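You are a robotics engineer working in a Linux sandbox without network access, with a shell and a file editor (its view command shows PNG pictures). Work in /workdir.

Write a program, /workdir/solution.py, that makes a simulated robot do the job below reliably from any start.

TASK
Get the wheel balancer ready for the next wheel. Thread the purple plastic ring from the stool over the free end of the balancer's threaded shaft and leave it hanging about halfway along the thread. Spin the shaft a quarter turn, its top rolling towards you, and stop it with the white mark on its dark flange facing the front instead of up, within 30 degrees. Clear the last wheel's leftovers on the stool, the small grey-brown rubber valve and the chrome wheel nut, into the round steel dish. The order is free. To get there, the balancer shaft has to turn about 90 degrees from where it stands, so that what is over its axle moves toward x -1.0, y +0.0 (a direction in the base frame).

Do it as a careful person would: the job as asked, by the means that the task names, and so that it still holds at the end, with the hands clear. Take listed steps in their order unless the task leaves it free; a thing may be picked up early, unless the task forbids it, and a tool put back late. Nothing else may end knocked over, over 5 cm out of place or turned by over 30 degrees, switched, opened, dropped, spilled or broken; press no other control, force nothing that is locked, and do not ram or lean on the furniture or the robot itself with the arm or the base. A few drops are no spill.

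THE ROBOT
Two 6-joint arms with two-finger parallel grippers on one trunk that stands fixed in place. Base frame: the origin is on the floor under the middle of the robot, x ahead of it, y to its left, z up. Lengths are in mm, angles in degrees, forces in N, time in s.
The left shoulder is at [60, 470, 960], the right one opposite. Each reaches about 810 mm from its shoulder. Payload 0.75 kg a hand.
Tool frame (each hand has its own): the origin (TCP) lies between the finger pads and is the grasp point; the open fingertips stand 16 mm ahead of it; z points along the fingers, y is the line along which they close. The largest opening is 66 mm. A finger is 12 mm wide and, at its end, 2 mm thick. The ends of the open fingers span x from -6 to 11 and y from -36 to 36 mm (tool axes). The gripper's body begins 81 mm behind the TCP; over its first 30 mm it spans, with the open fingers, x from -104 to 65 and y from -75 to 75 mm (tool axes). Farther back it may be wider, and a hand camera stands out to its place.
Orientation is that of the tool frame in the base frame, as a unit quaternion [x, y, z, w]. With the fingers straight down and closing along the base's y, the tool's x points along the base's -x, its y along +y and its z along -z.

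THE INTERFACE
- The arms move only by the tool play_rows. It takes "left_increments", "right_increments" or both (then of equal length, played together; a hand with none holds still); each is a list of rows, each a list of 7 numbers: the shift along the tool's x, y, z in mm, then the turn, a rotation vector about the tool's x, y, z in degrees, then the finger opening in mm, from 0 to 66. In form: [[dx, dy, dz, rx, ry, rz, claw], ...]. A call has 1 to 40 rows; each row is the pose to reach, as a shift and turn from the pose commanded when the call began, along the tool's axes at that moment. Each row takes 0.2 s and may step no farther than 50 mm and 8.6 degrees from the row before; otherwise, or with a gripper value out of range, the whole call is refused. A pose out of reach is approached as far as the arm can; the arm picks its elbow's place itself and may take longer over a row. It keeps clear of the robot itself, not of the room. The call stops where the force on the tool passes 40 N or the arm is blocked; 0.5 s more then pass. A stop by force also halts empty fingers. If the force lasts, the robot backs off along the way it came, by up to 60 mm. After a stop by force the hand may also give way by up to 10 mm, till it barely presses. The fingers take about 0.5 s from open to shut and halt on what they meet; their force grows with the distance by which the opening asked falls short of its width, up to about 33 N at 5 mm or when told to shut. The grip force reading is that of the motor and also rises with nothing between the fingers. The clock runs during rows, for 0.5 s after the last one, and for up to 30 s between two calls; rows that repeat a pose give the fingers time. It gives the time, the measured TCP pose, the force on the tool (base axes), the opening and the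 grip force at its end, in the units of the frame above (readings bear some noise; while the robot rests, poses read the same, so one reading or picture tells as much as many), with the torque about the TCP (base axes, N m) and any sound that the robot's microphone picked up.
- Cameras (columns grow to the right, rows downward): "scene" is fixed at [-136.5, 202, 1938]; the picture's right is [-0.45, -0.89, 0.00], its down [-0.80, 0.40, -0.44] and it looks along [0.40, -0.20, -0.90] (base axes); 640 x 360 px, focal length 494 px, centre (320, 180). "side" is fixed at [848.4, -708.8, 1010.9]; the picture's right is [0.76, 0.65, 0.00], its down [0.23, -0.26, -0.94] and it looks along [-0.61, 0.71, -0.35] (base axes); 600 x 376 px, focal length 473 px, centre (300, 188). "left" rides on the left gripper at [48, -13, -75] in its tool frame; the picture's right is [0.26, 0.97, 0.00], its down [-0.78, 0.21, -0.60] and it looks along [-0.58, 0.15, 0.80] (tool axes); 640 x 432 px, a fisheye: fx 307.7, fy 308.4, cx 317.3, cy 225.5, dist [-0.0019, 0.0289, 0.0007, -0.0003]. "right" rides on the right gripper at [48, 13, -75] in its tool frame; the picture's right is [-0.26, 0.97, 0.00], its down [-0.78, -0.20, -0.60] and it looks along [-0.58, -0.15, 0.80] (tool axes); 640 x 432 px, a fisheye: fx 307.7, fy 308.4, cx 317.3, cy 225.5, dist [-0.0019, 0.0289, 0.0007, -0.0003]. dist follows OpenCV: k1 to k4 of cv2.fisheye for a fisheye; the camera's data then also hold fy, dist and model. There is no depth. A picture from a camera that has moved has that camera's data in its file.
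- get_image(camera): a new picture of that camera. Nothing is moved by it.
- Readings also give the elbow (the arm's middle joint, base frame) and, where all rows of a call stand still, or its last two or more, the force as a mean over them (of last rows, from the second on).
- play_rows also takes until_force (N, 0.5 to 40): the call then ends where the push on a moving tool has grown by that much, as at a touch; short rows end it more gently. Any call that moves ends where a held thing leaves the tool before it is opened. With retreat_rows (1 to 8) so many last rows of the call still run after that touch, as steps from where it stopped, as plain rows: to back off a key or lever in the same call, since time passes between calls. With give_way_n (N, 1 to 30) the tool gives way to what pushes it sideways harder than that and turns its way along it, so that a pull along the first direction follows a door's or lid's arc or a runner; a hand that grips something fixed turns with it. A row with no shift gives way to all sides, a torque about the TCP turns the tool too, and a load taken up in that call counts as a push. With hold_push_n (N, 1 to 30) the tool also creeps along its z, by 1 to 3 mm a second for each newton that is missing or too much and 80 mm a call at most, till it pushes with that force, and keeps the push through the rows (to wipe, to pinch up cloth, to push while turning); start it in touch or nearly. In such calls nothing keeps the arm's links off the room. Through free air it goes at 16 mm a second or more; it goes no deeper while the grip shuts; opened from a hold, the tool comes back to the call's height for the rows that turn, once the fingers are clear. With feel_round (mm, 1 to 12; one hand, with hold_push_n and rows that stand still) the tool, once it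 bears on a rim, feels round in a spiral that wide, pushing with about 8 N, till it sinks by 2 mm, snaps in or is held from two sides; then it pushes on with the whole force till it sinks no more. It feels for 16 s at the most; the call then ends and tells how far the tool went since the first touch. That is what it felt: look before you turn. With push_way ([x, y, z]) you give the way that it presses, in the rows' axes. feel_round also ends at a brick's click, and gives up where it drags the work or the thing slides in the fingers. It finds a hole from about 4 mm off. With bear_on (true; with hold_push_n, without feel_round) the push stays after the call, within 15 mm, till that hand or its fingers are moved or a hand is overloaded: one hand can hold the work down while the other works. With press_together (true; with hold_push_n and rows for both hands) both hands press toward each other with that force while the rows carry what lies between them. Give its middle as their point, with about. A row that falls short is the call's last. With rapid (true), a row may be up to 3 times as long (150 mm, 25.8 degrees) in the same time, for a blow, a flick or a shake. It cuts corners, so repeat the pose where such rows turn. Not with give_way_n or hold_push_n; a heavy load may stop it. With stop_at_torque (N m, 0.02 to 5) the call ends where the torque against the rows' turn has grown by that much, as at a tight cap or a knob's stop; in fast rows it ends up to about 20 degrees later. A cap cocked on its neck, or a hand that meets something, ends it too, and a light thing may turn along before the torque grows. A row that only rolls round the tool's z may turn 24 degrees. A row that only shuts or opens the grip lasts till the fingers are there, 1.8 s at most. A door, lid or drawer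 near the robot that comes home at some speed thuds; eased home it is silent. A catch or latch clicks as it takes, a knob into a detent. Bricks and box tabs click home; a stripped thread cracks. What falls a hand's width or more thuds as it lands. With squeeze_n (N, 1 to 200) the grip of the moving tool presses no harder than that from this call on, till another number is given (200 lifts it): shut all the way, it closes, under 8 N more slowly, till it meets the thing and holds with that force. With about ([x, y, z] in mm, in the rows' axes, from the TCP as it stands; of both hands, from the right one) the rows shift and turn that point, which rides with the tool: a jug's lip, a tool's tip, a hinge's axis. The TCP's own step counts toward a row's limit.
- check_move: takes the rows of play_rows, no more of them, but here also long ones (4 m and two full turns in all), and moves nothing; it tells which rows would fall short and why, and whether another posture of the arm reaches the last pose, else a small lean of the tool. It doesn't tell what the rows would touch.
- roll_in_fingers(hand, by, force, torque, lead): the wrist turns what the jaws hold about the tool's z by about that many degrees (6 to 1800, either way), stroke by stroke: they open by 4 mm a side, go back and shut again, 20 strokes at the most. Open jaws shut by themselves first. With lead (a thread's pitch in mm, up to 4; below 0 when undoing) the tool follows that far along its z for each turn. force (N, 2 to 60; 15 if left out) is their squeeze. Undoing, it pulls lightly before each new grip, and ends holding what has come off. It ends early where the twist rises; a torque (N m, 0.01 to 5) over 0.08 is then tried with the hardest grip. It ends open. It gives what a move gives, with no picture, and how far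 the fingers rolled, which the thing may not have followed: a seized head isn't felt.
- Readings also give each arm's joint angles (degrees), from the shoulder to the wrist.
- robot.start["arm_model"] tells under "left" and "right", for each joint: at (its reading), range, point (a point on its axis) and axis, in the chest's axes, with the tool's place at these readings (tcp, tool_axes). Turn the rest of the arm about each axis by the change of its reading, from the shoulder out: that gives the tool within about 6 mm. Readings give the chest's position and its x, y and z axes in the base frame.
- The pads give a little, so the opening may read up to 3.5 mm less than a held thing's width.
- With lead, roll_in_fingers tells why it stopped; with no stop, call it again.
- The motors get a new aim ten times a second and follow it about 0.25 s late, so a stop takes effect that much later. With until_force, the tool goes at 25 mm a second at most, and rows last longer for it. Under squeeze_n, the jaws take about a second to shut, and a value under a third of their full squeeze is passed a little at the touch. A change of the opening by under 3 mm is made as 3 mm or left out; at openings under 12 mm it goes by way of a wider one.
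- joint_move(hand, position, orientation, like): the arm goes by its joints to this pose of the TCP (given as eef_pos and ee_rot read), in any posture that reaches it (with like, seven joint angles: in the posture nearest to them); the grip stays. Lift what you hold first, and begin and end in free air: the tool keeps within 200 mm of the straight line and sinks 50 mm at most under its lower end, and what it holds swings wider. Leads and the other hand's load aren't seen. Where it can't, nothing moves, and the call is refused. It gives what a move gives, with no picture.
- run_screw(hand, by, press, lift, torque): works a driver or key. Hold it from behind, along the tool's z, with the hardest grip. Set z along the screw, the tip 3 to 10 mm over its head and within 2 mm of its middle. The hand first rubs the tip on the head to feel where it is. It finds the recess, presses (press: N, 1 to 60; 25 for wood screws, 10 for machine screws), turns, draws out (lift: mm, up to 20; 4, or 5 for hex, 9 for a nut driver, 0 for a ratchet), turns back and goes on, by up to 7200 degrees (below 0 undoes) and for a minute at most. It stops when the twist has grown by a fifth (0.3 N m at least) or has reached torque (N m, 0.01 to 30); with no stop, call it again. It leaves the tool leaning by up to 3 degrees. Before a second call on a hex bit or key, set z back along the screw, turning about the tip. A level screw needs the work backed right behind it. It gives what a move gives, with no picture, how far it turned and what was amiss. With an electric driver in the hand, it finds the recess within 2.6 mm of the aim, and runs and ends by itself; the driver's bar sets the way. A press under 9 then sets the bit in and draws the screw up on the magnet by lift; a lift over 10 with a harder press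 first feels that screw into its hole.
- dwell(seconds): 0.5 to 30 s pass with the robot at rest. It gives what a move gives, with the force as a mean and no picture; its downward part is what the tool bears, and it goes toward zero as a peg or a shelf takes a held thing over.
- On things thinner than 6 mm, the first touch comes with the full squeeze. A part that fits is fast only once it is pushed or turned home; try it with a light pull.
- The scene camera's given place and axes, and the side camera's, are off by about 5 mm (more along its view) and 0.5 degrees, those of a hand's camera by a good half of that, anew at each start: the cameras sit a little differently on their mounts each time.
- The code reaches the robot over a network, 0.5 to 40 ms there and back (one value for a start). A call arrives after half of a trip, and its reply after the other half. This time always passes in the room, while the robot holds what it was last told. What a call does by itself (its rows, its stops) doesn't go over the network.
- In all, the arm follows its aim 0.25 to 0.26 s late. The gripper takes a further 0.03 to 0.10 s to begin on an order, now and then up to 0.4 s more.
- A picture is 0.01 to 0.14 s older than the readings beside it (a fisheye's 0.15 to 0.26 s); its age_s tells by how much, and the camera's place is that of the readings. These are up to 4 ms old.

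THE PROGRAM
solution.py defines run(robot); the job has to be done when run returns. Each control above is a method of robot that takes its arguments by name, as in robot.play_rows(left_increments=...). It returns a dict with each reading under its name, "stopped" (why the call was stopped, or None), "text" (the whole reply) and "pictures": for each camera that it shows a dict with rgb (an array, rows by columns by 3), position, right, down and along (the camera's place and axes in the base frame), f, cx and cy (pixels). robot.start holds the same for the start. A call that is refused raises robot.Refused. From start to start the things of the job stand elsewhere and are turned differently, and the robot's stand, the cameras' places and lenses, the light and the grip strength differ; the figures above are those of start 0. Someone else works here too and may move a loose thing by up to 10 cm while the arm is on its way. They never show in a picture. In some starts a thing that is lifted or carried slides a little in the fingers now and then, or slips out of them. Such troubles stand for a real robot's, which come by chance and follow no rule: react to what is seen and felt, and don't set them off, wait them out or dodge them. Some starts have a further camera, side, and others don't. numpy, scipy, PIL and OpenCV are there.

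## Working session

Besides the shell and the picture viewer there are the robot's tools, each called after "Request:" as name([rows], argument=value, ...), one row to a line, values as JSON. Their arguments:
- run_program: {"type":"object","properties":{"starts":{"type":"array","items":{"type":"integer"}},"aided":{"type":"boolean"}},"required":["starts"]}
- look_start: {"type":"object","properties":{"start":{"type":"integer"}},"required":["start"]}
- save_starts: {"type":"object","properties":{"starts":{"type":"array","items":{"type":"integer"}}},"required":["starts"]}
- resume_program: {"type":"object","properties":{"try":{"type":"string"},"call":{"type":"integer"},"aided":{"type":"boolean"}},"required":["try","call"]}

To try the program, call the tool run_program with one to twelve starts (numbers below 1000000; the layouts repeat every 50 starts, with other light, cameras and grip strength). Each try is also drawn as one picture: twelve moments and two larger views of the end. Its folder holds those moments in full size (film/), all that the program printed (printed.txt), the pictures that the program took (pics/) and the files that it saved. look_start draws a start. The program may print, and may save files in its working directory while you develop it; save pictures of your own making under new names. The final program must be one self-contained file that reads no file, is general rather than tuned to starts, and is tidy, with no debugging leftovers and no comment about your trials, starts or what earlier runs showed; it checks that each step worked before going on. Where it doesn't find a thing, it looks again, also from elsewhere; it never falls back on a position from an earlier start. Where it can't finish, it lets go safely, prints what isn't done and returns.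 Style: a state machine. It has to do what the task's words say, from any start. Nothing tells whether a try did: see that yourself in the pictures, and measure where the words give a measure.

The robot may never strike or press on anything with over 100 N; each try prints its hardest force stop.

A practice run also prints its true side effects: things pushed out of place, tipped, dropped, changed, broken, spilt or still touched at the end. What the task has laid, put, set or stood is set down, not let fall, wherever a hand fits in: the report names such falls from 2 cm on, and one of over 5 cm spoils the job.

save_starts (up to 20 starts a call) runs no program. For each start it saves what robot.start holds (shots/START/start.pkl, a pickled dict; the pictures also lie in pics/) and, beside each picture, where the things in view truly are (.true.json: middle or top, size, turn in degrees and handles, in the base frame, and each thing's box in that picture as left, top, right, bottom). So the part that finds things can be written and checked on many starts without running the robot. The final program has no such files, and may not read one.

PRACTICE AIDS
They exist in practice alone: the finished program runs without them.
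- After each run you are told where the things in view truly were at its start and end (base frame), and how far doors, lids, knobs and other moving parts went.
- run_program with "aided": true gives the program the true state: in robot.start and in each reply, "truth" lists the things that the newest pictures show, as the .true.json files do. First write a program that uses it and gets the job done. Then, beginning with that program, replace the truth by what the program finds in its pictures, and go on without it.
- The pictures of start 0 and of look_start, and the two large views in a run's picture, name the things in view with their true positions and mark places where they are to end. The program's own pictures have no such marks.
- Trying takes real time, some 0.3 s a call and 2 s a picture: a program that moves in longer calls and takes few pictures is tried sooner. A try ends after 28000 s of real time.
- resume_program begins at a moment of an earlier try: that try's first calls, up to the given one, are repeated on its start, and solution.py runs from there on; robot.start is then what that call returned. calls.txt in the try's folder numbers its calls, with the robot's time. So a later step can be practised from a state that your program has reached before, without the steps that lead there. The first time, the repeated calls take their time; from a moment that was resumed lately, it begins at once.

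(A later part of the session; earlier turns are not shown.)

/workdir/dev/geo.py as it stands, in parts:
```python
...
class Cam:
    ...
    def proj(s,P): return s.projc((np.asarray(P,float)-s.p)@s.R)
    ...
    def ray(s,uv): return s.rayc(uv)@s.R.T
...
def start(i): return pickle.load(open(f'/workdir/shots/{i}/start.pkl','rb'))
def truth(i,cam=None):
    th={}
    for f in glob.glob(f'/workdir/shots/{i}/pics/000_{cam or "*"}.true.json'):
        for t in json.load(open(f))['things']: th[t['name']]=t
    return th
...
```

View /workdir/m.png

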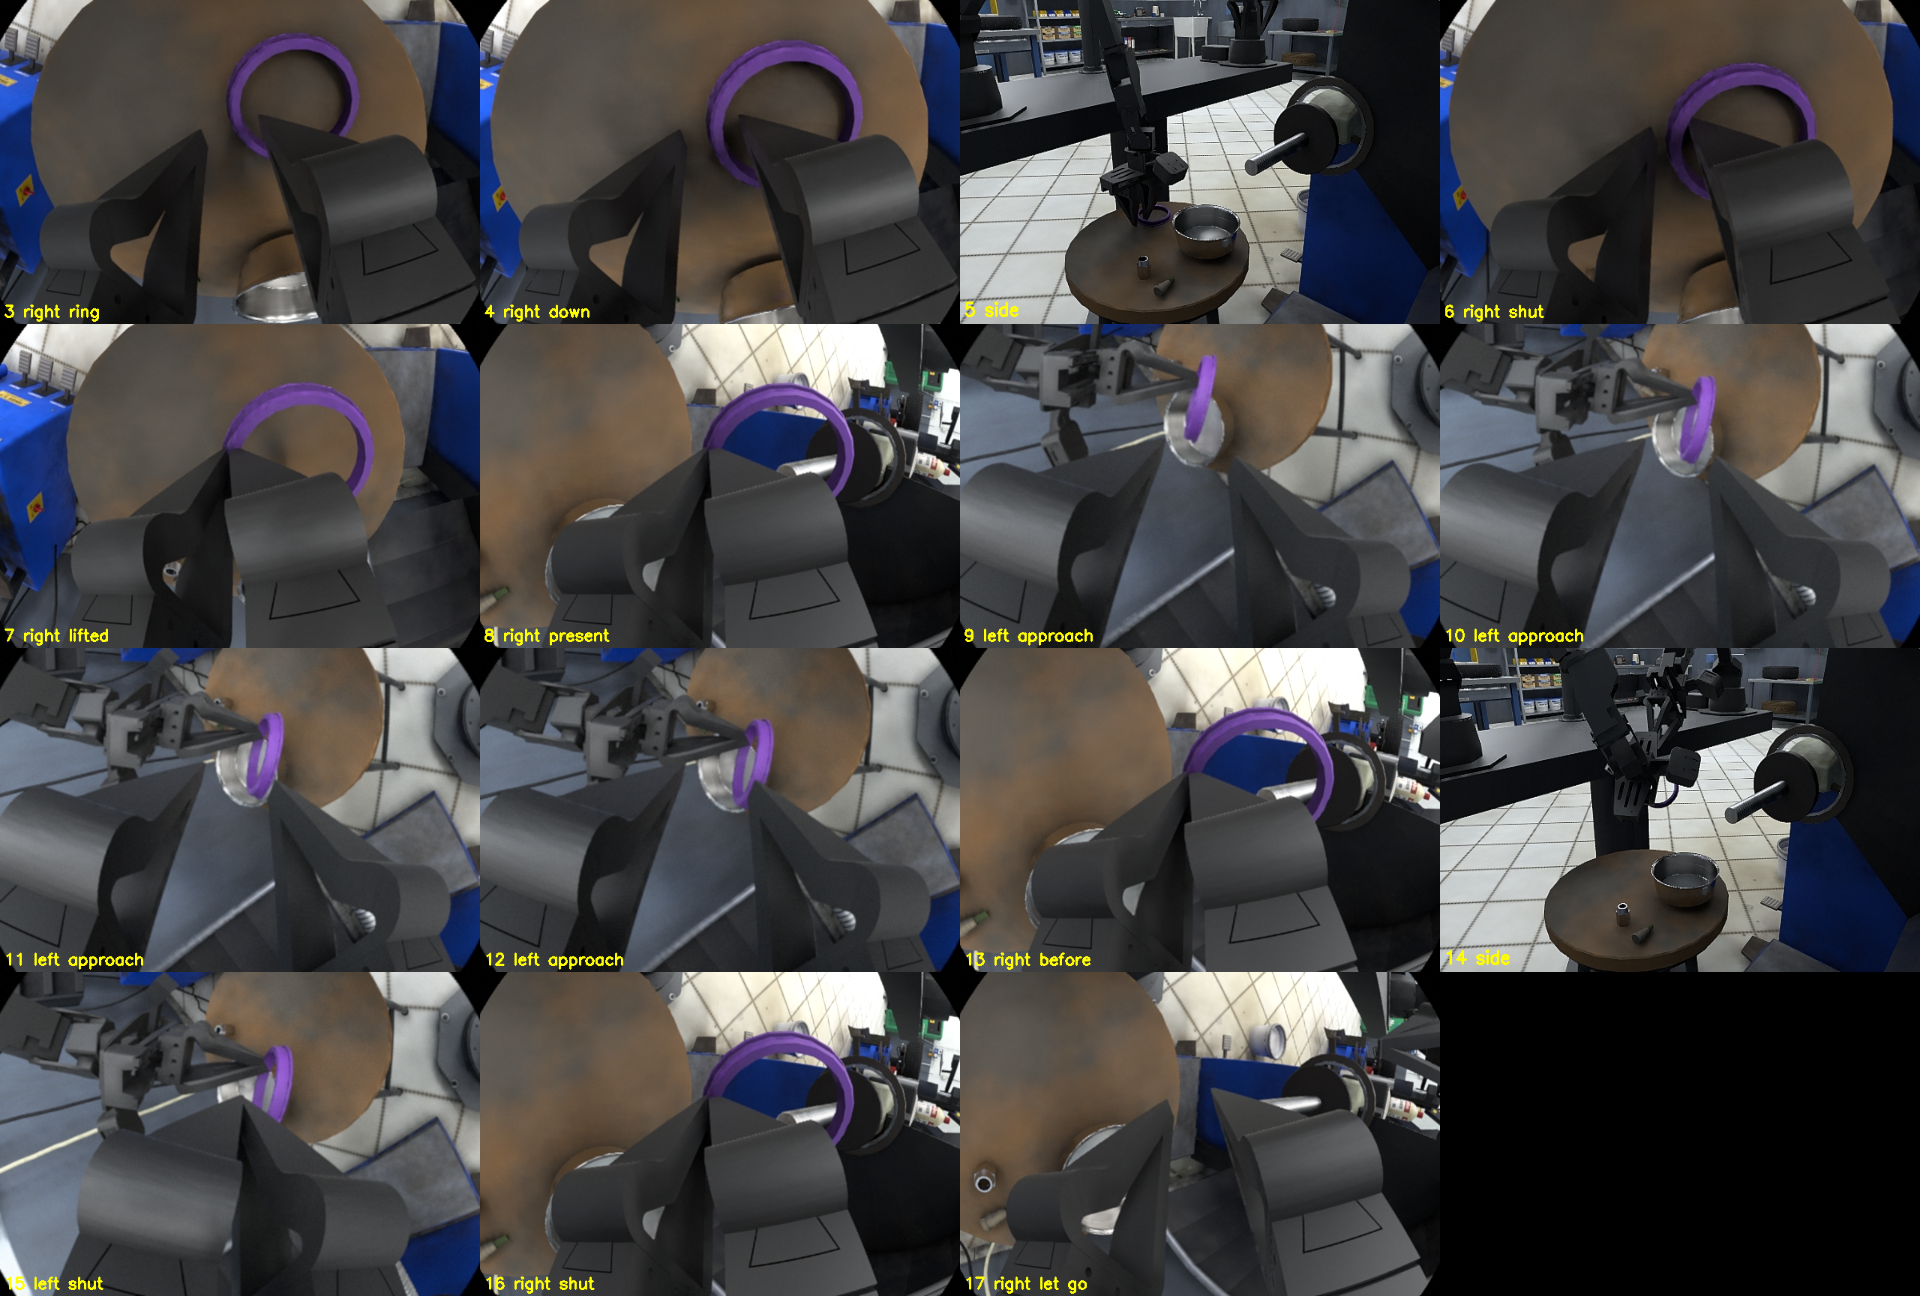

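```bash
cd /workdir/dev; python3 - <<'E'
from geo import *
ims=[]
for i,c in ((4,'side'),(7,'side'),(8,'scene'),(7,'scene')):
    s=start(i); cam=Cam(s['pictures'][c]); im=cv2.convertScaleAbs(cam.rgb[...,::-1],alpha=1.6); im=cv2.resize(im,None,fx=1.5,fy=1.5)
    X,P,_=truth(i)['balancer shaft']['pivot']
    def line(pts,col):
        u=cam.proj(np.array(pts,float))*1.5+.25; cv2.polylines(im,[np.round(u).astype(np.int32)],False,col,1)
    t=np.linspace(0,1,50)[:,None]
    for x,z,col in((180,840,(0,0,255)),(180,790,(0,255,0))):
        line(np.array([x,-600,z])+t*[0,1200,0],col)
    a=np.linspace(0,2*np.pi,100)
    for y,r in((P-290,18),(P-50,75),(P-290,420)): line(np.c_[X+r*np.cos(a),y+0*a,700+r*np.sin(a)],(255,255,0))
    line(np.c_[X-20+165*np.cos(a),P-560+165*np.sin(a),635+0*a],(255,0,255))
    ims.append(cv2.copyMakeBorder(im,0,570-im.shape[0],0,960-im.shape[1],0))
cv2.imwrite('../m.png',np.vstack([np.hstack(ims[:2]),np.hstack(ims[2:])]))
E
```

```text
(no output)
```

View /workdir/m.png

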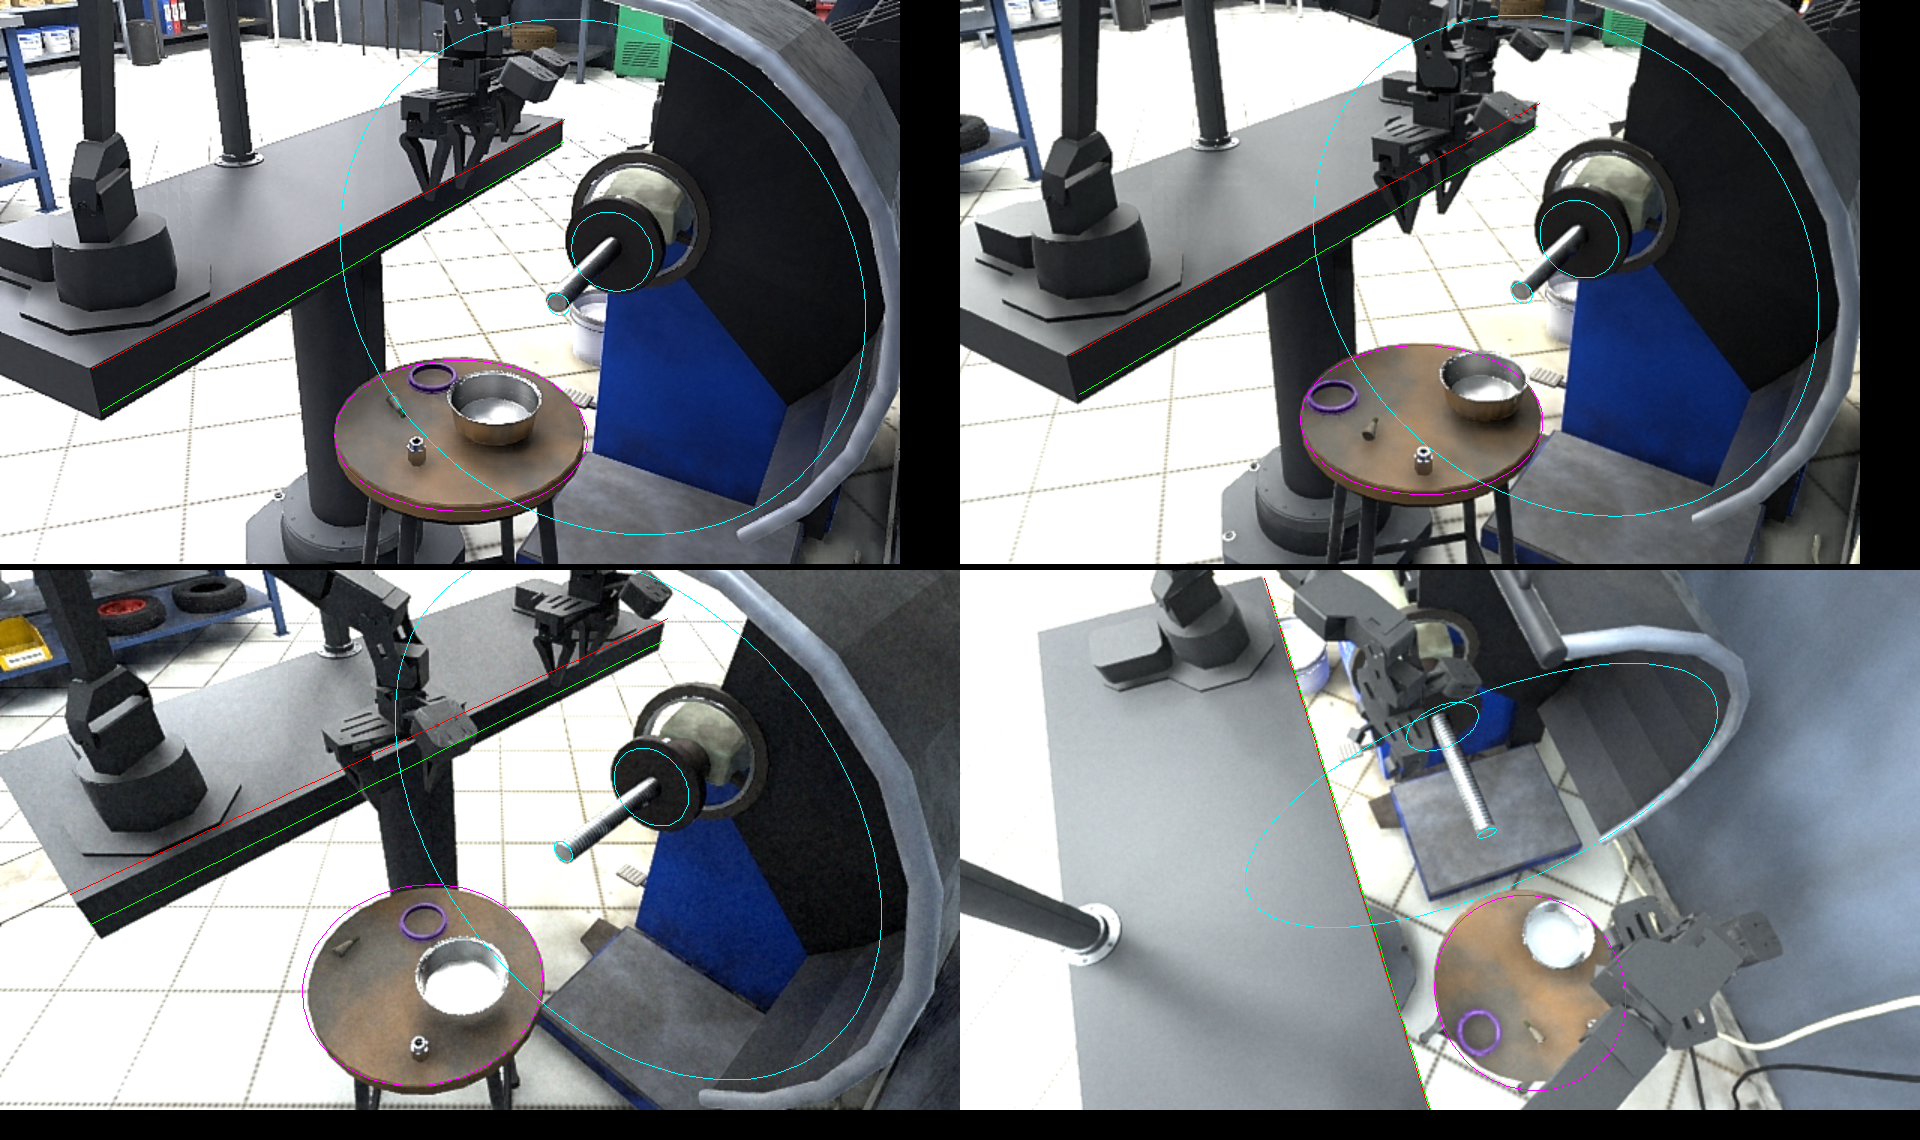

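```bash
cd /workdir/dev; python3 - <<'E'
from geo import *
L=pickle.load(open('../runs/004_start0/log.pkl','rb'))
ims=[]
for i in (3,6):
    im=cv2.convertScaleAbs(L[i]['pic']['rgb'][110:432,:,::-1],alpha=2.2); im=cv2.resize(im,None,fx=2.5,fy=2.5,interpolation=cv2.INTER_CUBIC)
    ims.append(im)
cv2.imwrite('../m.png',np.vstack(ims)); print(ims[0].shape)
E
```

```text
(805, 1600, 3)
```

View /workdir/m.png

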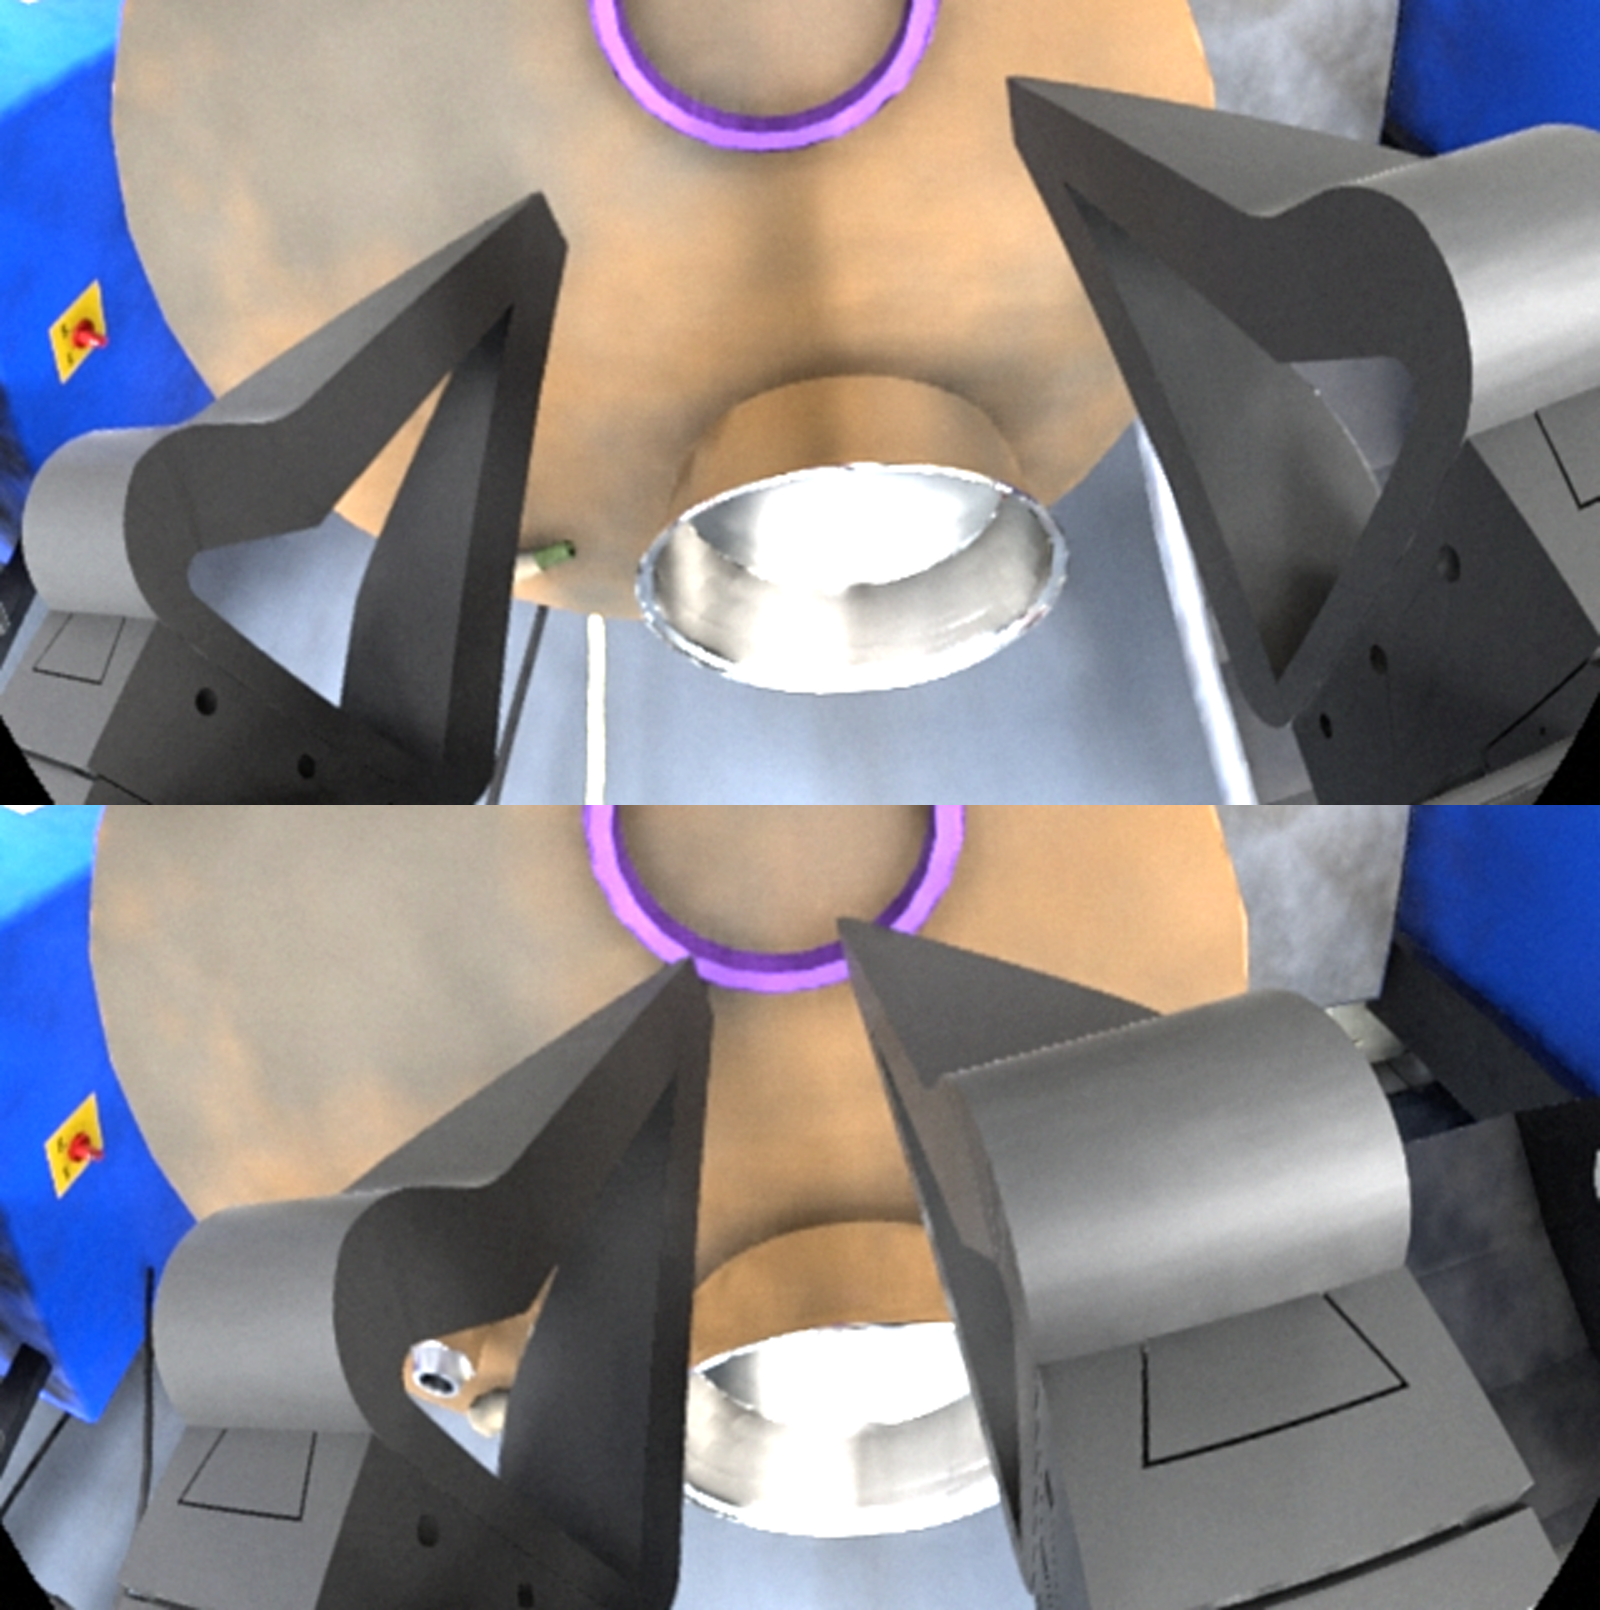

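```bash
cd /workdir/dev; python3 - <<'E'
from geo import *
np.set_printoptions(precision=1,suppress=True,linewidth=200)
L=pickle.load(open('../runs/004_start0/log.pkl','rb'))
def toolcam(e,h):
    cam=Cam(e['pic']); p=np.array(e['r'][h+'_eef_pos']); R=Rot.from_quat(e['r'][h+'_ee_rot']).as_matrix()
    cam.p=R.T@(cam.p-p); cam.R=R.T@cam.R; return cam
cam=toolcam(L[6],'right'); print(cam.p,cam.R.T*100)
def px(u,v,o=0): return np.array([u/2.5-.3,(v-o)/2.5+110-.3])
def ony(uv,y):
    d=cam.ray(uv); return cam.p+d*(y-cam.p[1])/d[1]
def tri(obs):
    r=least_squares(lambda X:np.concatenate([cam.proj(X+[0,y,0])-uv for uv,y in obs]),[0,0,0]); return r.x,r.fun
print('A',tri([(px(541,192),-32.95),(px(1007,77),32.95),(px(691,958,805),-10),(px(838,918,805),10)]))
print('B',tri([(px(567,245),-32.95),(px(1015,145),32.95),(px(713,1020,805),-10)]))
print('notch',tri([(px(283,420),-32.95),(px(1265,216),32.95),(px(493,1185,805),-10),(px(930,1086,805),10)]))
for n,u,v in(('top',180,428),('ext',125,520),('end',160,617),('back',492,780),('b2',530,450),('base',90,765)): print(n,ony(px(u,v),-32.95))
for n,u,v in(('top',1350,187),('ext',1472,370),('end',1468,438),('back',1275,725),('b2',1130,400)): print(n,ony(px(u,v),32.95))
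def onx(uv,x):
    d=cam.ray(uv); return cam.p+d*(x-cam.p[0])/d[0]
def onz(uv,z): return cam.onz(uv,z)
for u,v in((1160,1015),(1275,990),(1408,1265),(340,1192),(215,1210),(185,1428)): print([onz(px(u,v,805),z) for z in(-25,-35,-45,-55)])
E
```

```text
[ 47.9  12.1 -75.4] [[-25.5  96.7  -0.2]
 [-77.7 -20.6 -59.5]
 [-57.6 -15.1  80.3]]
A (array([ 7.5, -2.6, 17.1]), array([-0. , -0.1,  0.3,  0.4,  0.1, -1. , -0.4,  0.7]))
B (array([-2.6, -2.8, 17.3]), array([ 0.2,  1.3, -0.1, -0.1, -0.1, -1.1]))
notch (array([ 23.9,   0.6, -44.2]), array([ -4.6,   0.1,   9.8,  -2.9,  17. ,  -4.7, -18.7,   6.3]))
top [ 29.1 -33.  -50. ]
ext [ 28.8 -33.  -57.3]
end [ 23.6 -33.  -60.5]
back [-13.6 -33.  -55.6]
b2 [ -6.1 -33.  -19.9]
base [ 23.5 -33.  -70.3]
top [ 28.7  33.  -49.9]
ext [ 26.6  33.  -59.9]
end [ 24.1  33.  -61.1]
back [-10.2  33.  -59.8]
b2 [-14.5  33.  -21. ]
[array([ 11.9,  33.7, -25. ]), array([ 19.1,  29.4, -35. ]), array([ 26.2,  25.1, -45. ]), array([ 33.3,  20.9, -55. ])]
[array([ 12. ,  44.8, -25. ]), array([ 19.1,  38.3, -35. ]), array([ 26.2,  31.8, -45. ]), array([ 33.4,  25.4, -55. ])]
[array([-36.7,  74.8, -25. ]), array([-19.9,  62.4, -35. ]), array([ -3.1,  49.9, -45. ]), array([ 13.7,  37.5, -55. ])]
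[array([ 11.7, -46. , -25. ]), array([ 18.9, -34.5, -35. ]), array([ 26.1, -22.9, -45. ]), array([ 33.3, -11.4, -55. ])]
[array([ 12.9, -67.1, -25. ]), array([ 19.9, -51.4, -35. ]), array([ 26.8, -35.6, -45. ]), array([ 33.8, -19.9, -55. ])]
[array([ -36.1, -133.5,  -25. ]), array([ -19.4, -104.6,  -35. ]), array([ -2.8, -75.7, -45. ]), array([ 13.9, -46.8, -55. ])]
```

```bash
cd /workdir; ls . dev runs
```

```text
.:
dev
m.png
m_left.png
m_right.png
m_side.png
pics
runs
shots
solution.py
start0
summ.py

dev:
base.py
e1.py
e2.py
e3.py
geo.py
kin.py
lib0.py
lib1.py
mont.py
ring0.py

runs:
004_start0
005_start1
006_start0
007_start0
```

```bash
cd /workdir; df -h . | tail -1; mkdir -p src; cat > src/a_geometry.py <<'E'
import copy
import enum
import itertools
from dataclasses import dataclass, field

import cv2
import numpy as np
from scipy import ndimage
from scipy.optimize import least_squares
from scipy.spatial.transform import Rotation

# Lengths are in mm and angles in degrees.
AHEAD, LEFT, UP = np.eye(3)

# The things of the job.
STOOL_RADIUS, STOOL_HEIGHT = 164.0, 635.0
DISH_RADIUS, DISH_HEIGHT = 60.0, 50.0
NUT_RADIUS, NUT_HEIGHT = 11.0, 30.0
VALVE_RADIUS, VALVE_LENGTH = 9.0, 44.0
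RING_BORE, RING_WALL, RING_LIP, RING_HEIGHT, RING_LIP_HEIGHT = 28.7, 33.6, 36.3, 9.0, 2.0
SHAFT_RADIUS, SHAFT_HEIGHT, THREAD_LENGTH, THREAD_PITCH = 18.0, 700.0, 240.0, 7.0
FLANGE_RADIUS, FLANGE_WIDTH = 88.0, 20.0

# The robot.
FINGERTIP = 16.0
WIDE_OPEN = 66.0
PLATFORM_FRONT, PLATFORM_UNDERSIDE, PLATFORM_TOP = 180.0, 780.0, 838.0


# ---------------------------------------------------------------- geometry

def norm(vector):
    return float(np.linalg.norm(vector))


def unit(vectors):
    vectors = np.asarray(vectors, float)
    return vectors / np.linalg.norm(vectors, axis=-1, keepdims=True)


def across(vector, axis):
    """The part of a vector that is square to a unit axis."""
    return vector - np.multiply.outer(vector @ axis, axis)


def turn(rotation_vector):
    return cv2.Rodrigues(np.radians(np.asarray(rotation_vector, float)))[0]


def turn_of(matrix):
    return Rotation.from_matrix(matrix).as_rotvec(degrees=True)


def frame(z, y):
    """Axes with the given z and a y as near to the given one as can be."""
    z = unit(z)
    y = unit(across(np.asarray(y, float), z))
    return np.column_stack([np.cross(y, z), y, z])


def heading(degrees):
    angle = np.radians(degrees)
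    return np.stack([np.cos(angle), np.sin(angle), np.zeros_like(angle)], axis=-1)


def at_height(point, z):
    return np.array([point[0], point[1], z])


def robust_fit(residuals, spread, scales, start=None):
    """Least squares that shrugs off outliers, each unknown having a zero-mean prior."""
    spread = np.asarray(spread, float)
    x = np.zeros(len(spread)) if start is None else start
    for scale in scales:
        def weighted(x):
            r = residuals(x) / scale
            return np.concatenate([np.sign(r) * np.sqrt(np.log1p(r * r)), x / spread])

        def slopes(x):
            base = weighted(x)
            return np.column_stack([(weighted(x + step) - base) / 0.05 for step in 0.05 * np.eye(len(x))])

        x = least_squares(weighted, x, slopes, max_nfev=15, ftol=1e-4).x
    return x


# ---------------------------------------------------------------- hand cameras

def sample(image, pixels, outside=0.0):
    """Interpolated image values at an array of (column, row) positions."""
    shape = pixels.shape[:-1]
    grid = np.asarray(pixels, np.float32).reshape(-1, shape[-1], 2)
    values = cv2.remap(image, grid, None, cv2.INTER_LINEAR, borderValue=(outside,) * 4)
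    return values.reshape(shape + image.shape[2:])


def finger_points(opening, side):
    """Points round one finger, in the tool frame."""
    sections = np.array([(16, -5, 6, 2), (-44, -11, 24, 16), (-50, -12, 29, 20), (-80, -14, 29, 22)], float)
    z = np.array([16, 10, 4, -3, -11, -20, -31, -44, -50, -62, -80.0])
    back, front, thick = (np.interp(-z, -sections[:, 0], sections[:, k]) for k in (1, 2, 3))
    return np.stack([np.column_stack([x, side * (opening / 2 + y), z])
                     for x in (back, front) for y in (0 * z, thick)], axis=1)


class View:
    """A fisheye picture, with the camera's pose and that of the hand that carries it."""

    def __init__(self, picture, tool, tool_axes, opening):
        self.rgb = np.asarray(picture["rgb"], np.float32)
        self.focal = np.array([picture["f"], picture["fy"]])
        self.centre = np.array([picture["cx"], picture["cy"]])
        self.distortion = np.r_[np.asarray(picture["dist"], float)[::-1], 1.0]
        self.position = np.array(picture["position"], float)
        self.axes = frame(picture["along"], picture["down"])
        self.tool, self.tool_axes, self.opening = tool, tool_axes, opening

    def project(self, points):
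        local = (points - self.position) @ self.axes
        radius = np.hypot(local[..., 0], local[..., 1]) + 1e-9
        angle = np.arctan2(radius, local[..., 2])
        stretch = angle * np.polyval(self.distortion, angle * angle) / radius
        return self.centre + self.focal * local[..., :2] * stretch[..., None]

    def rays(self, pixels):
        offset = (pixels - self.centre) / self.focal
        radius = np.linalg.norm(offset, axis=-1, keepdims=True) + 1e-12
        angle = radius
        for _ in range(8):
            angle = radius / np.polyval(self.distortion, angle * angle)
        return np.concatenate([np.sin(angle) * offset / radius, np.cos(angle)], axis=-1) @ self.axes.T

    def on_plane(self, pixels, z):
        rays = self.rays(pixels)
        return self.position + rays * (z - self.position[2]) / rays[..., 2:]

    def from_tool(self, points):
        return self.tool + points @ self.tool_axes.T

    def to_tool(self, points):
        return (points - self.tool) @ self.tool_axes

    def corrected(self, rise, tilt):
        """This view with the whole hand raised, and tilted about its grasp point."""
        other, rotation = copy.copy(self), turn([*tilt, 0.0])
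        other.tool = self.tool + rise * UP
        other.position = other.tool + rotation @ (self.position - self.tool)
        other.axes, other.tool_axes = rotation @ self.axes, rotation @ self.tool_axes
        return other

    def clear(self, margin=6):
        """1 where the picture shows the room, 0 on the fingers and beyond the lens's rim."""
        mask = np.zeros(self.rgb.shape[:2], np.uint8)
        cv2.circle(mask, tuple(int(v) for v in self.centre), int(1.08 * self.focal[0]), 1, -1)
        for side in (-1, 1):
            pixels = self.project(self.from_tool(finger_points(self.opening, side)))
            for upper, lower in zip(pixels, pixels[1:]):
                cv2.fillConvexPoly(mask, cv2.convexHull(np.vstack([upper, lower]).astype(np.int32)), 0)
        return cv2.erode(mask, np.ones((2 * margin + 1,) * 2, np.uint8)).astype(np.float32)


E
cat > src/b_arm.py <<'E'
# ---------------------------------------------------------------- arms

class Setback(Exception):
    """A step did not work out."""


class Stopped(Setback):
    """The robot ended a move early."""


class Link:
    """The robot together with its latest readings."""

    def __init__(self, robot):
        self.robot, self.readings = robot, robot.start

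    def call(self, control, **arguments):
        try:
            self.readings = getattr(self.robot, control)(**arguments)
        except self.robot.Refused as refusal:
            raise Setback(f"{control} was refused: {refusal}") from refusal
        return self.readings


class Arm:
    """One arm. Its aim leads the wanted path by what the joints' friction holds back."""

    ROWS_PER_CALL = 20

    def __init__(self, link, side):
        self.link, self.side = link, side
        start = link.robot.start
        model = start["arm_model"][side]
        chest, chest_axes = np.array(start["chest position"]), np.array(start["chest axes"])
        self.used = np.flatnonzero(np.any(model["axis"], axis=1))
        self.model_joints = np.array(model["at"])[self.used]
        self.model_axes = unit(np.array(model["axis"])[self.used] @ chest_axes)
        self.model_points = chest + np.array(model["point"])[self.used] @ chest_axes
        self.model_tool = chest + np.array(model["tcp"]) @ chest_axes
        _, tool_y, tool_z = np.array(model["tool_axes"]) @ chest_axes
        self.model_tool_axes = frame(tool_z, tool_y)
        self.lower, self.upper = np.array(model["range"])[self.used].T
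        self.shoulder = self.model_points[1]
        self.lead = {+1: np.array([0.2, 0.7, 0.5, 0.0, 0.25, 0.0]),
                     -1: np.array([-0.2, -1.5, -0.4, 0.0, -0.35, 0.0])}
        self.aim = self.position, self.axes
        self.claw = WIDE_OPEN
        self.mount_shifts = []

    def reading(self, name):
        return np.array(self.link.readings[f"{self.side}_{name}"], float)

    @property
    def position(self):
        return self.reading("eef_pos")

    @property
    def axes(self):
        return Rotation.from_quat(self.reading("ee_rot")).as_matrix()

    @property
    def opening(self):
        return float(self.reading("width"))

    @property
    def joints(self):
        return self.inverse(self.position, self.axes, self.reading("joint angles")[self.used])[0]

    def forward(self, joints):
        """The tool's pose, and its change per degree of each joint."""
        rotation, shift, axes, points = np.eye(3), np.zeros(3), [], []
        for axis, point, angle in zip(self.model_axes, self.model_points, joints - self.model_joints):
            axes.append(rotation @ axis)
            points.append(rotation @ point + shift)
            rotation = rotation @ turn(axis * angle)
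            shift = points[-1] - rotation @ point
        position = rotation @ self.model_tool + shift
        jacobian = np.hstack([np.radians(np.cross(axes, position - np.array(points))), axes]).T
        return position, rotation @ self.model_tool_axes, jacobian

    def inverse(self, position, axes, joints):
        """The joint angles for a pose, found from the given ones, and how far they miss it."""
        weights = np.array([1, 1, 1, 3, 3, 3.0])
        for _ in range(25):
            p, a, jacobian = self.forward(joints)
            error = weights * np.r_[position - p, turn_of(axes @ a.T)]
            if norm(error) < 0.1:
                break
            jacobian = weights[:, None] * jacobian
            step = np.linalg.solve(jacobian.T @ jacobian + 0.05 * np.eye(6), jacobian.T @ error)
            joints = np.clip(joints + step * min(1.0, 25 / np.abs(step).max()), self.lower, self.upper)
        return joints, norm(error)

    def outward(self, point):
        """The level direction from the shoulder to a point."""
        return unit(across(point - self.shoulder, UP))

    def posture(self, position, axes):
        """Joint angles that reach a pose with some range to spare, or None."""
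        bearing = np.cross(self.outward(self.model_tool), self.outward(position)) @ self.model_axes[0]
        joints = np.array([self.model_joints[0] + np.degrees(np.arcsin(bearing)), 40, 90, 0, 50, 0.0])
        _, reached, jacobian = self.forward(joints)
        roll = np.degrees(np.arctan2(axes[:, 1] @ -reached[:, 0], axes[:, 1] @ reached[:, 1]))
        joints[5] = np.clip(roll * np.sign(jacobian[3:, 5] @ reached[:, 2]), -170, 170)
        joints, miss = self.inverse(position, axes, joints)
        spare = np.array([5, 4, 42, 70, 5, 15])
        fits = miss < 1 and np.all(joints > self.lower + spare) and np.all(joints < self.upper - [5, 4, 15, 70, 5, 15])
        return joints if fits else None

    def follow(self, poses, hold=2, learn=True):
        """Lead the tool through poses that lie close together."""
        first = joints = turning_point = self.joints
        lead = self.inverse(*self.aim, joints)[0] - joints
        way, aims = np.zeros(6), []
        for position, axes in poses:
            joints, miss = self.inverse(position, axes, joints)
            if miss > 8:
                raise Setback(f"the {self.side} arm cannot reach {position.round()}")
            moving = np.abs(joints - turning_point) > 0.12
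            way = np.where(moving, np.sign(joints - turning_point), way)
            turning_point = np.where(moving, joints, turning_point)
            lead = np.select([way > 0, way < 0], [self.lead[+1], self.lead[-1]], lead)
            aims.append(self.forward(np.clip(joints + lead, self.lower, self.upper))[:2])
        self.play(aims + aims[-1:] * hold)
        if learn:
            reached = self.joints
            shortfall = np.clip(joints - reached, -0.6, 0.6) * [1, 1, 1, 0, 1, 0]
            for sign in (+1, -1):
                self.lead[sign] += np.where(way == sign, 0.6 * shortfall, 0)
                self.lead[sign] = sign * np.clip(sign * self.lead[sign], -0.7, 3.0)

    def play(self, aims):
        """Send aims as rows, splitting any step that is longer than a row may be."""
        steps, (position, axes) = [], self.aim
        for p, a in aims:
            twist = turn_of(axes.T @ a)
            parts = int(max(norm(p - position) / 45, norm(twist) / 8)) + 1
            steps += [(position + (p - position) * k / parts, axes @ turn(twist * k / parts))
                      for k in range(1, parts + 1)]
            position, axes = p, a
        for start in range(0, len(steps), self.ROWS_PER_CALL):
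            batch, (position, axes) = steps[start:start + self.ROWS_PER_CALL], self.aim
            rows = [[*((p - position) @ axes).tolist(), *turn_of(axes.T @ a).tolist(), self.claw] for p, a in batch]
            reply = self.link.call("play_rows", **{f"{self.side}_increments": rows})
            self.aim = batch[-1]
            if reply["stopped"]:
                self.aim = self.position, self.axes
                raise Stopped(reply["stopped"])

    def move(self, position, axes=None, pace=20.0, **options):
        """Go straight to a pose, at most `pace` mm a row."""
        start, start_axes = self.position, self.axes
        twist = np.zeros(3) if axes is None else turn_of(start_axes.T @ axes)
        shares = self.eased(max(norm(position - start) / pace, norm(twist) / 5))
        self.follow([(start + s * (position - start), start_axes @ turn(s * twist)) for s in shares], **options)

    def swing(self, position, axes, **options):
        """Go to a pose by the joints, through free air."""
        start, end = self.joints, self.posture(position, axes)
        if end is None:
            raise Setback(f"the {self.side} arm cannot reach {position.round()}")
        shares = self.eased(max(norm(position - self.position) / 25, np.abs(end - start).max() / 6))
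        self.follow([self.forward(start + s * (end - start))[:2] for s in shares], **options)

    def settle(self, position, axes, tolerance=1.5, **options):
        """Go to a pose and take out what the readings show to be left."""
        for _ in range(4):
            self.move(position, axes, **options)
            if norm(position - self.position) < tolerance:
                return

    @staticmethod
    def eased(rows):
        """Shares of a move for each row, with a gentle start and end."""
        steps = np.ones(int(rows) + 1)
        if rows > 1.5:
            steps = np.r_[0.4, steps, 0.4]
        return np.cumsum(steps) / steps.sum()

    def grip(self, opening):
        self.claw = float(opening)
        self.play([self.aim] * 4)

    def look(self):
        picture = self.link.robot.get_image(camera=self.side)["pictures"][self.side]
        view = View(picture, self.position, self.axes, self.opening)
        if self.mount_shifts:
            view.position += view.tool_axes @ np.median(self.mount_shifts, axis=0)
        return view


E
cat > dev/rec.py <<'E'


# ---- development recorder
import pickle as _pickle
np.set_printoptions(precision=1, suppress=True, linewidth=170)
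class Rec:
    def __init__(s, robot):
        s._r = robot; s.start = robot.start; s.Refused = robot.Refused; s.log = []; s.last = robot.start; s.tag = ''; s.truth = {}
        s.note(robot.start)
    def note(s, r):
        for t in r.get('truth') or []: s.truth[t['name']] = t
    def get_image(s, camera):
        r = s._r.get_image(camera=camera); s.note(r)
        s.log.append(dict(tag=s.tag, cam=camera, truth=dict(s.truth), seen=[t['name'] for t in r.get('truth') or []],
                          r={k: v for k, v in s.last.items() if k not in ('pictures', 'truth', 'text', 'arm_model')}))
        _pickle.dump(s.log, open('meta.pkl', 'wb'))
        return r
    def __getattr__(s, n):
        def f(**k):
            s.last = getattr(s._r, n)(**k); s.note(s.last)
            if s.last['stopped']: print('STOP', s.last['t'], s.last['stopped'])
            return s.last
        return f
E
cat > dev/c1.py <<'E'
def run(robot):
    robot=Rec(robot); link=Link(robot); Ra=Arm(link,'right'); La=Arm(link,'left'); T=robot.truth
    rng=np.random.default_rng(int(abs(Ra.position[0])*10))
    X,P,_=T['balancer shaft']['pivot']; stool=np.array([X-20,P-560,635.])
    DOWN=frame(-UP,LEFT)
    def look(a,tag,p):
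        robot.tag=tag; a.look(); print(tag,'err',a.position-p,'F',a.reading('wrist_force'),'J',a.joints,'lead',a.lead[1][[0,1,2,4]],a.lead[-1][[0,1,2,4]])
    p=stool+[-85,-55,390]; Ra.swing(p,DOWN); look(Ra,'overview',p)
    for name,low,w in (('chrome wheel nut',40,40),('perished snap-in valve',30,36),('purple hub ring',24,26),('steel parts dish',70,18)):
        for _ in range(200):
            c=np.array(T[name]['centre']); yaw=rng.uniform(-180,180); o=Ra.outward(c)
            lean=np.interp(norm((c-Ra.shoulder)[:2]),[200,330,500,650],[-15,0,0,30])
            if 'valve' in name: yaw=T[name]['yaw']+rng.choice([0,180])+rng.normal()*5
            A=turn(np.cross(o,UP)*lean)@frame(-UP,heading(yaw))
            if 'ring' in name: c=c-31*A[:,1]
            c=c+np.r_[rng.normal(size=2)*3,0]
            p=at_height(c,635+16+80)
            body=p+np.array([[x,y,-81] for x in(-104,65) for y in(-75,75)])@A.T
            if Ra.posture(p,A) is not None and Ra.posture(at_height(c,670),A) is not None and body[:,0].min()>190: break
        else: print('no pose',name); continue
        Ra.claw=w; Ra.move(at_height(Ra.position,max(Ra.position[2],790)))
        Ra.swing(at_height(c,790),A); Ra.move(p,A); look(Ra,name+' high',p)
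        if 'dish' in name or norm((np.array(T[name]['centre'])-c)[:2])>45: continue
        d=norm((np.array(T['steel parts dish']['centre'])-c)[:2])
        p=at_height(c,635+16+(low if d>110 else 60)); Ra.move(p,A); look(Ra,name+' low',p)
    Ra.move(at_height(Ra.position,800)); Ra.swing(stool+[-60,-100,300],DOWN)
    def thread(alpha,beta): return turn([-beta,0,0])@turn([0,-alpha,0])@DOWN
    A=turn([0,25,0])@DOWN; p=np.array([X-110,P-240,900]); La.swing(p,A); look(La,'cal',p)
    A=thread(30,0); p=np.array([X,P-150,700])-180*A[:,2]; La.swing(p,A); look(La,'gauge',p)
    La.claw=8
    A=thread(30,12); p=np.array([X,P-320,760])-40*A[:,2]; La.swing(p,A); look(La,'overtip',p)
    p=np.array([X,P-320,700])-40*A[:,2]; La.move(p,A); look(La,'attip',p)
    for k in range(3):
        p=p+[0,7,0]; La.move(p,A); print('step',La.position-p,La.reading('wrist_force'))
E
cat src/a_*.py src/b_*.py dev/rec.py dev/c1.py > solution.py
cd dev; python3 - <<'E'
import pickle,types,time,numpy as np
exec(open('../solution.py').read())
s=pickle.load(open('../shots/0/start.pkl','rb')); rb=types.SimpleNamespace(start=s); link=Link(rb); La=Arm(link,'left'); Ra=Arm(link,'right')
DOWN=frame(-UP,LEFT)
def thread(alpha,beta): return turn([-beta,0,0])@turn([0,-alpha,0])@DOWN
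print(thread(30,12)[:,2]*100,La.joints,Ra.joints)
for X,P in [(420,260),(370,260),(470,310),(520,410),(370,310),(420,360)]:
    A=thread(30,12); t=time.time()
    print(X,P,La.posture(np.array([X,P-320,700])-40*A[:,2],A),La.posture(np.array([X,P-320,760])-40*A[:,2],A),La.posture(np.array([X-110,P-240,900]),turn([0,25,0])@DOWN),La.posture(np.array([X,P-150,700])-180*thread(30,0)[:,2],thread(30,0)),Ra.posture(np.array([X-105,P-615,1025.]),DOWN),round(time.time()-t,3))
E
```

```text
/dev/vda        252G  1.7G   80G   3% /
[ 50.  -18.  -84.7] [55.6 33.8 57.8  0.1 89.2 55.9] [ 14.4  -3.  108.2  -0.1  75.4  14.3]
420 260 [ 63.7  59.2  62.8 -35.5  39.3  91.1] [ 63.7  52.3  64.  -32.   44.   86.4] [53.4 47.9 48.9 20.1 98.2 53.6] [ 64.7  21.4 107.6 -39.9  44.7  92.1] [ 24.3 -14.5 112.3   0.   82.3  24.2] 0.007
370 260 [ 68.7  55.5  70.9 -40.1  38.4 100.5] [ 68.7  48.3  72.1 -35.8  43.1  94.9] [57.7 40.5 62.7 21.  90.8 55.3] [ 71.6  18.7 112.2 -40.6  46.7  99.4] [ 29.3 -23.1 119.7   0.   83.4  29.3] 0.006
470 310 [ 56.4  55.8  70.2 -36.   32.5  86.7] [ 56.4  48.6  71.5 -31.4  37.4  81. ] [46.1 46.2 52.1 18.  99.1 46.2] [ 54.6  18.8 112.  -41.1  38.3  85. ] [28.4 -2.  99.1  0.  82.9 28.4] 0.006
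520 410 [ 44.7  48.7  85.8 -39.9  20.4  82.5] [ 44.7  41.   86.9 -30.9  25.8  72.8] [34.6 39.5 64.5 14.  96.8 33.7] [ 37.9  13.3 120.9 -41.6  27.5  72.1] [36.7 16.7 74.4  0.  89.  36.7] 0.006
370 310 [ 66.5  48.3  86.6 -48.4  31.1 108.9] [ 66.5  40.6  87.6 -41.3  35.8 100.4] [54.6 31.8 78.2 20.2 85.4 50.1] [ 68.8  11.9 123.1 -43.9  42.2 101.3] [ 38.8 -17.6 115.2   0.   82.5  38.8] 0.012
420 360 [ 58.2  45.6  92.8 -52.7  24.5 106.9] [ 58.2  37.6  93.8 -42.4  29.2  95.4] [46.3 30.5 80.4 17.8 87.1 42.5] [ 56.8   8.8 127.9 -46.7  35.1  93.8] [ 40.1  -4.4 101.9   0.   82.6  40.1] 0.007
```

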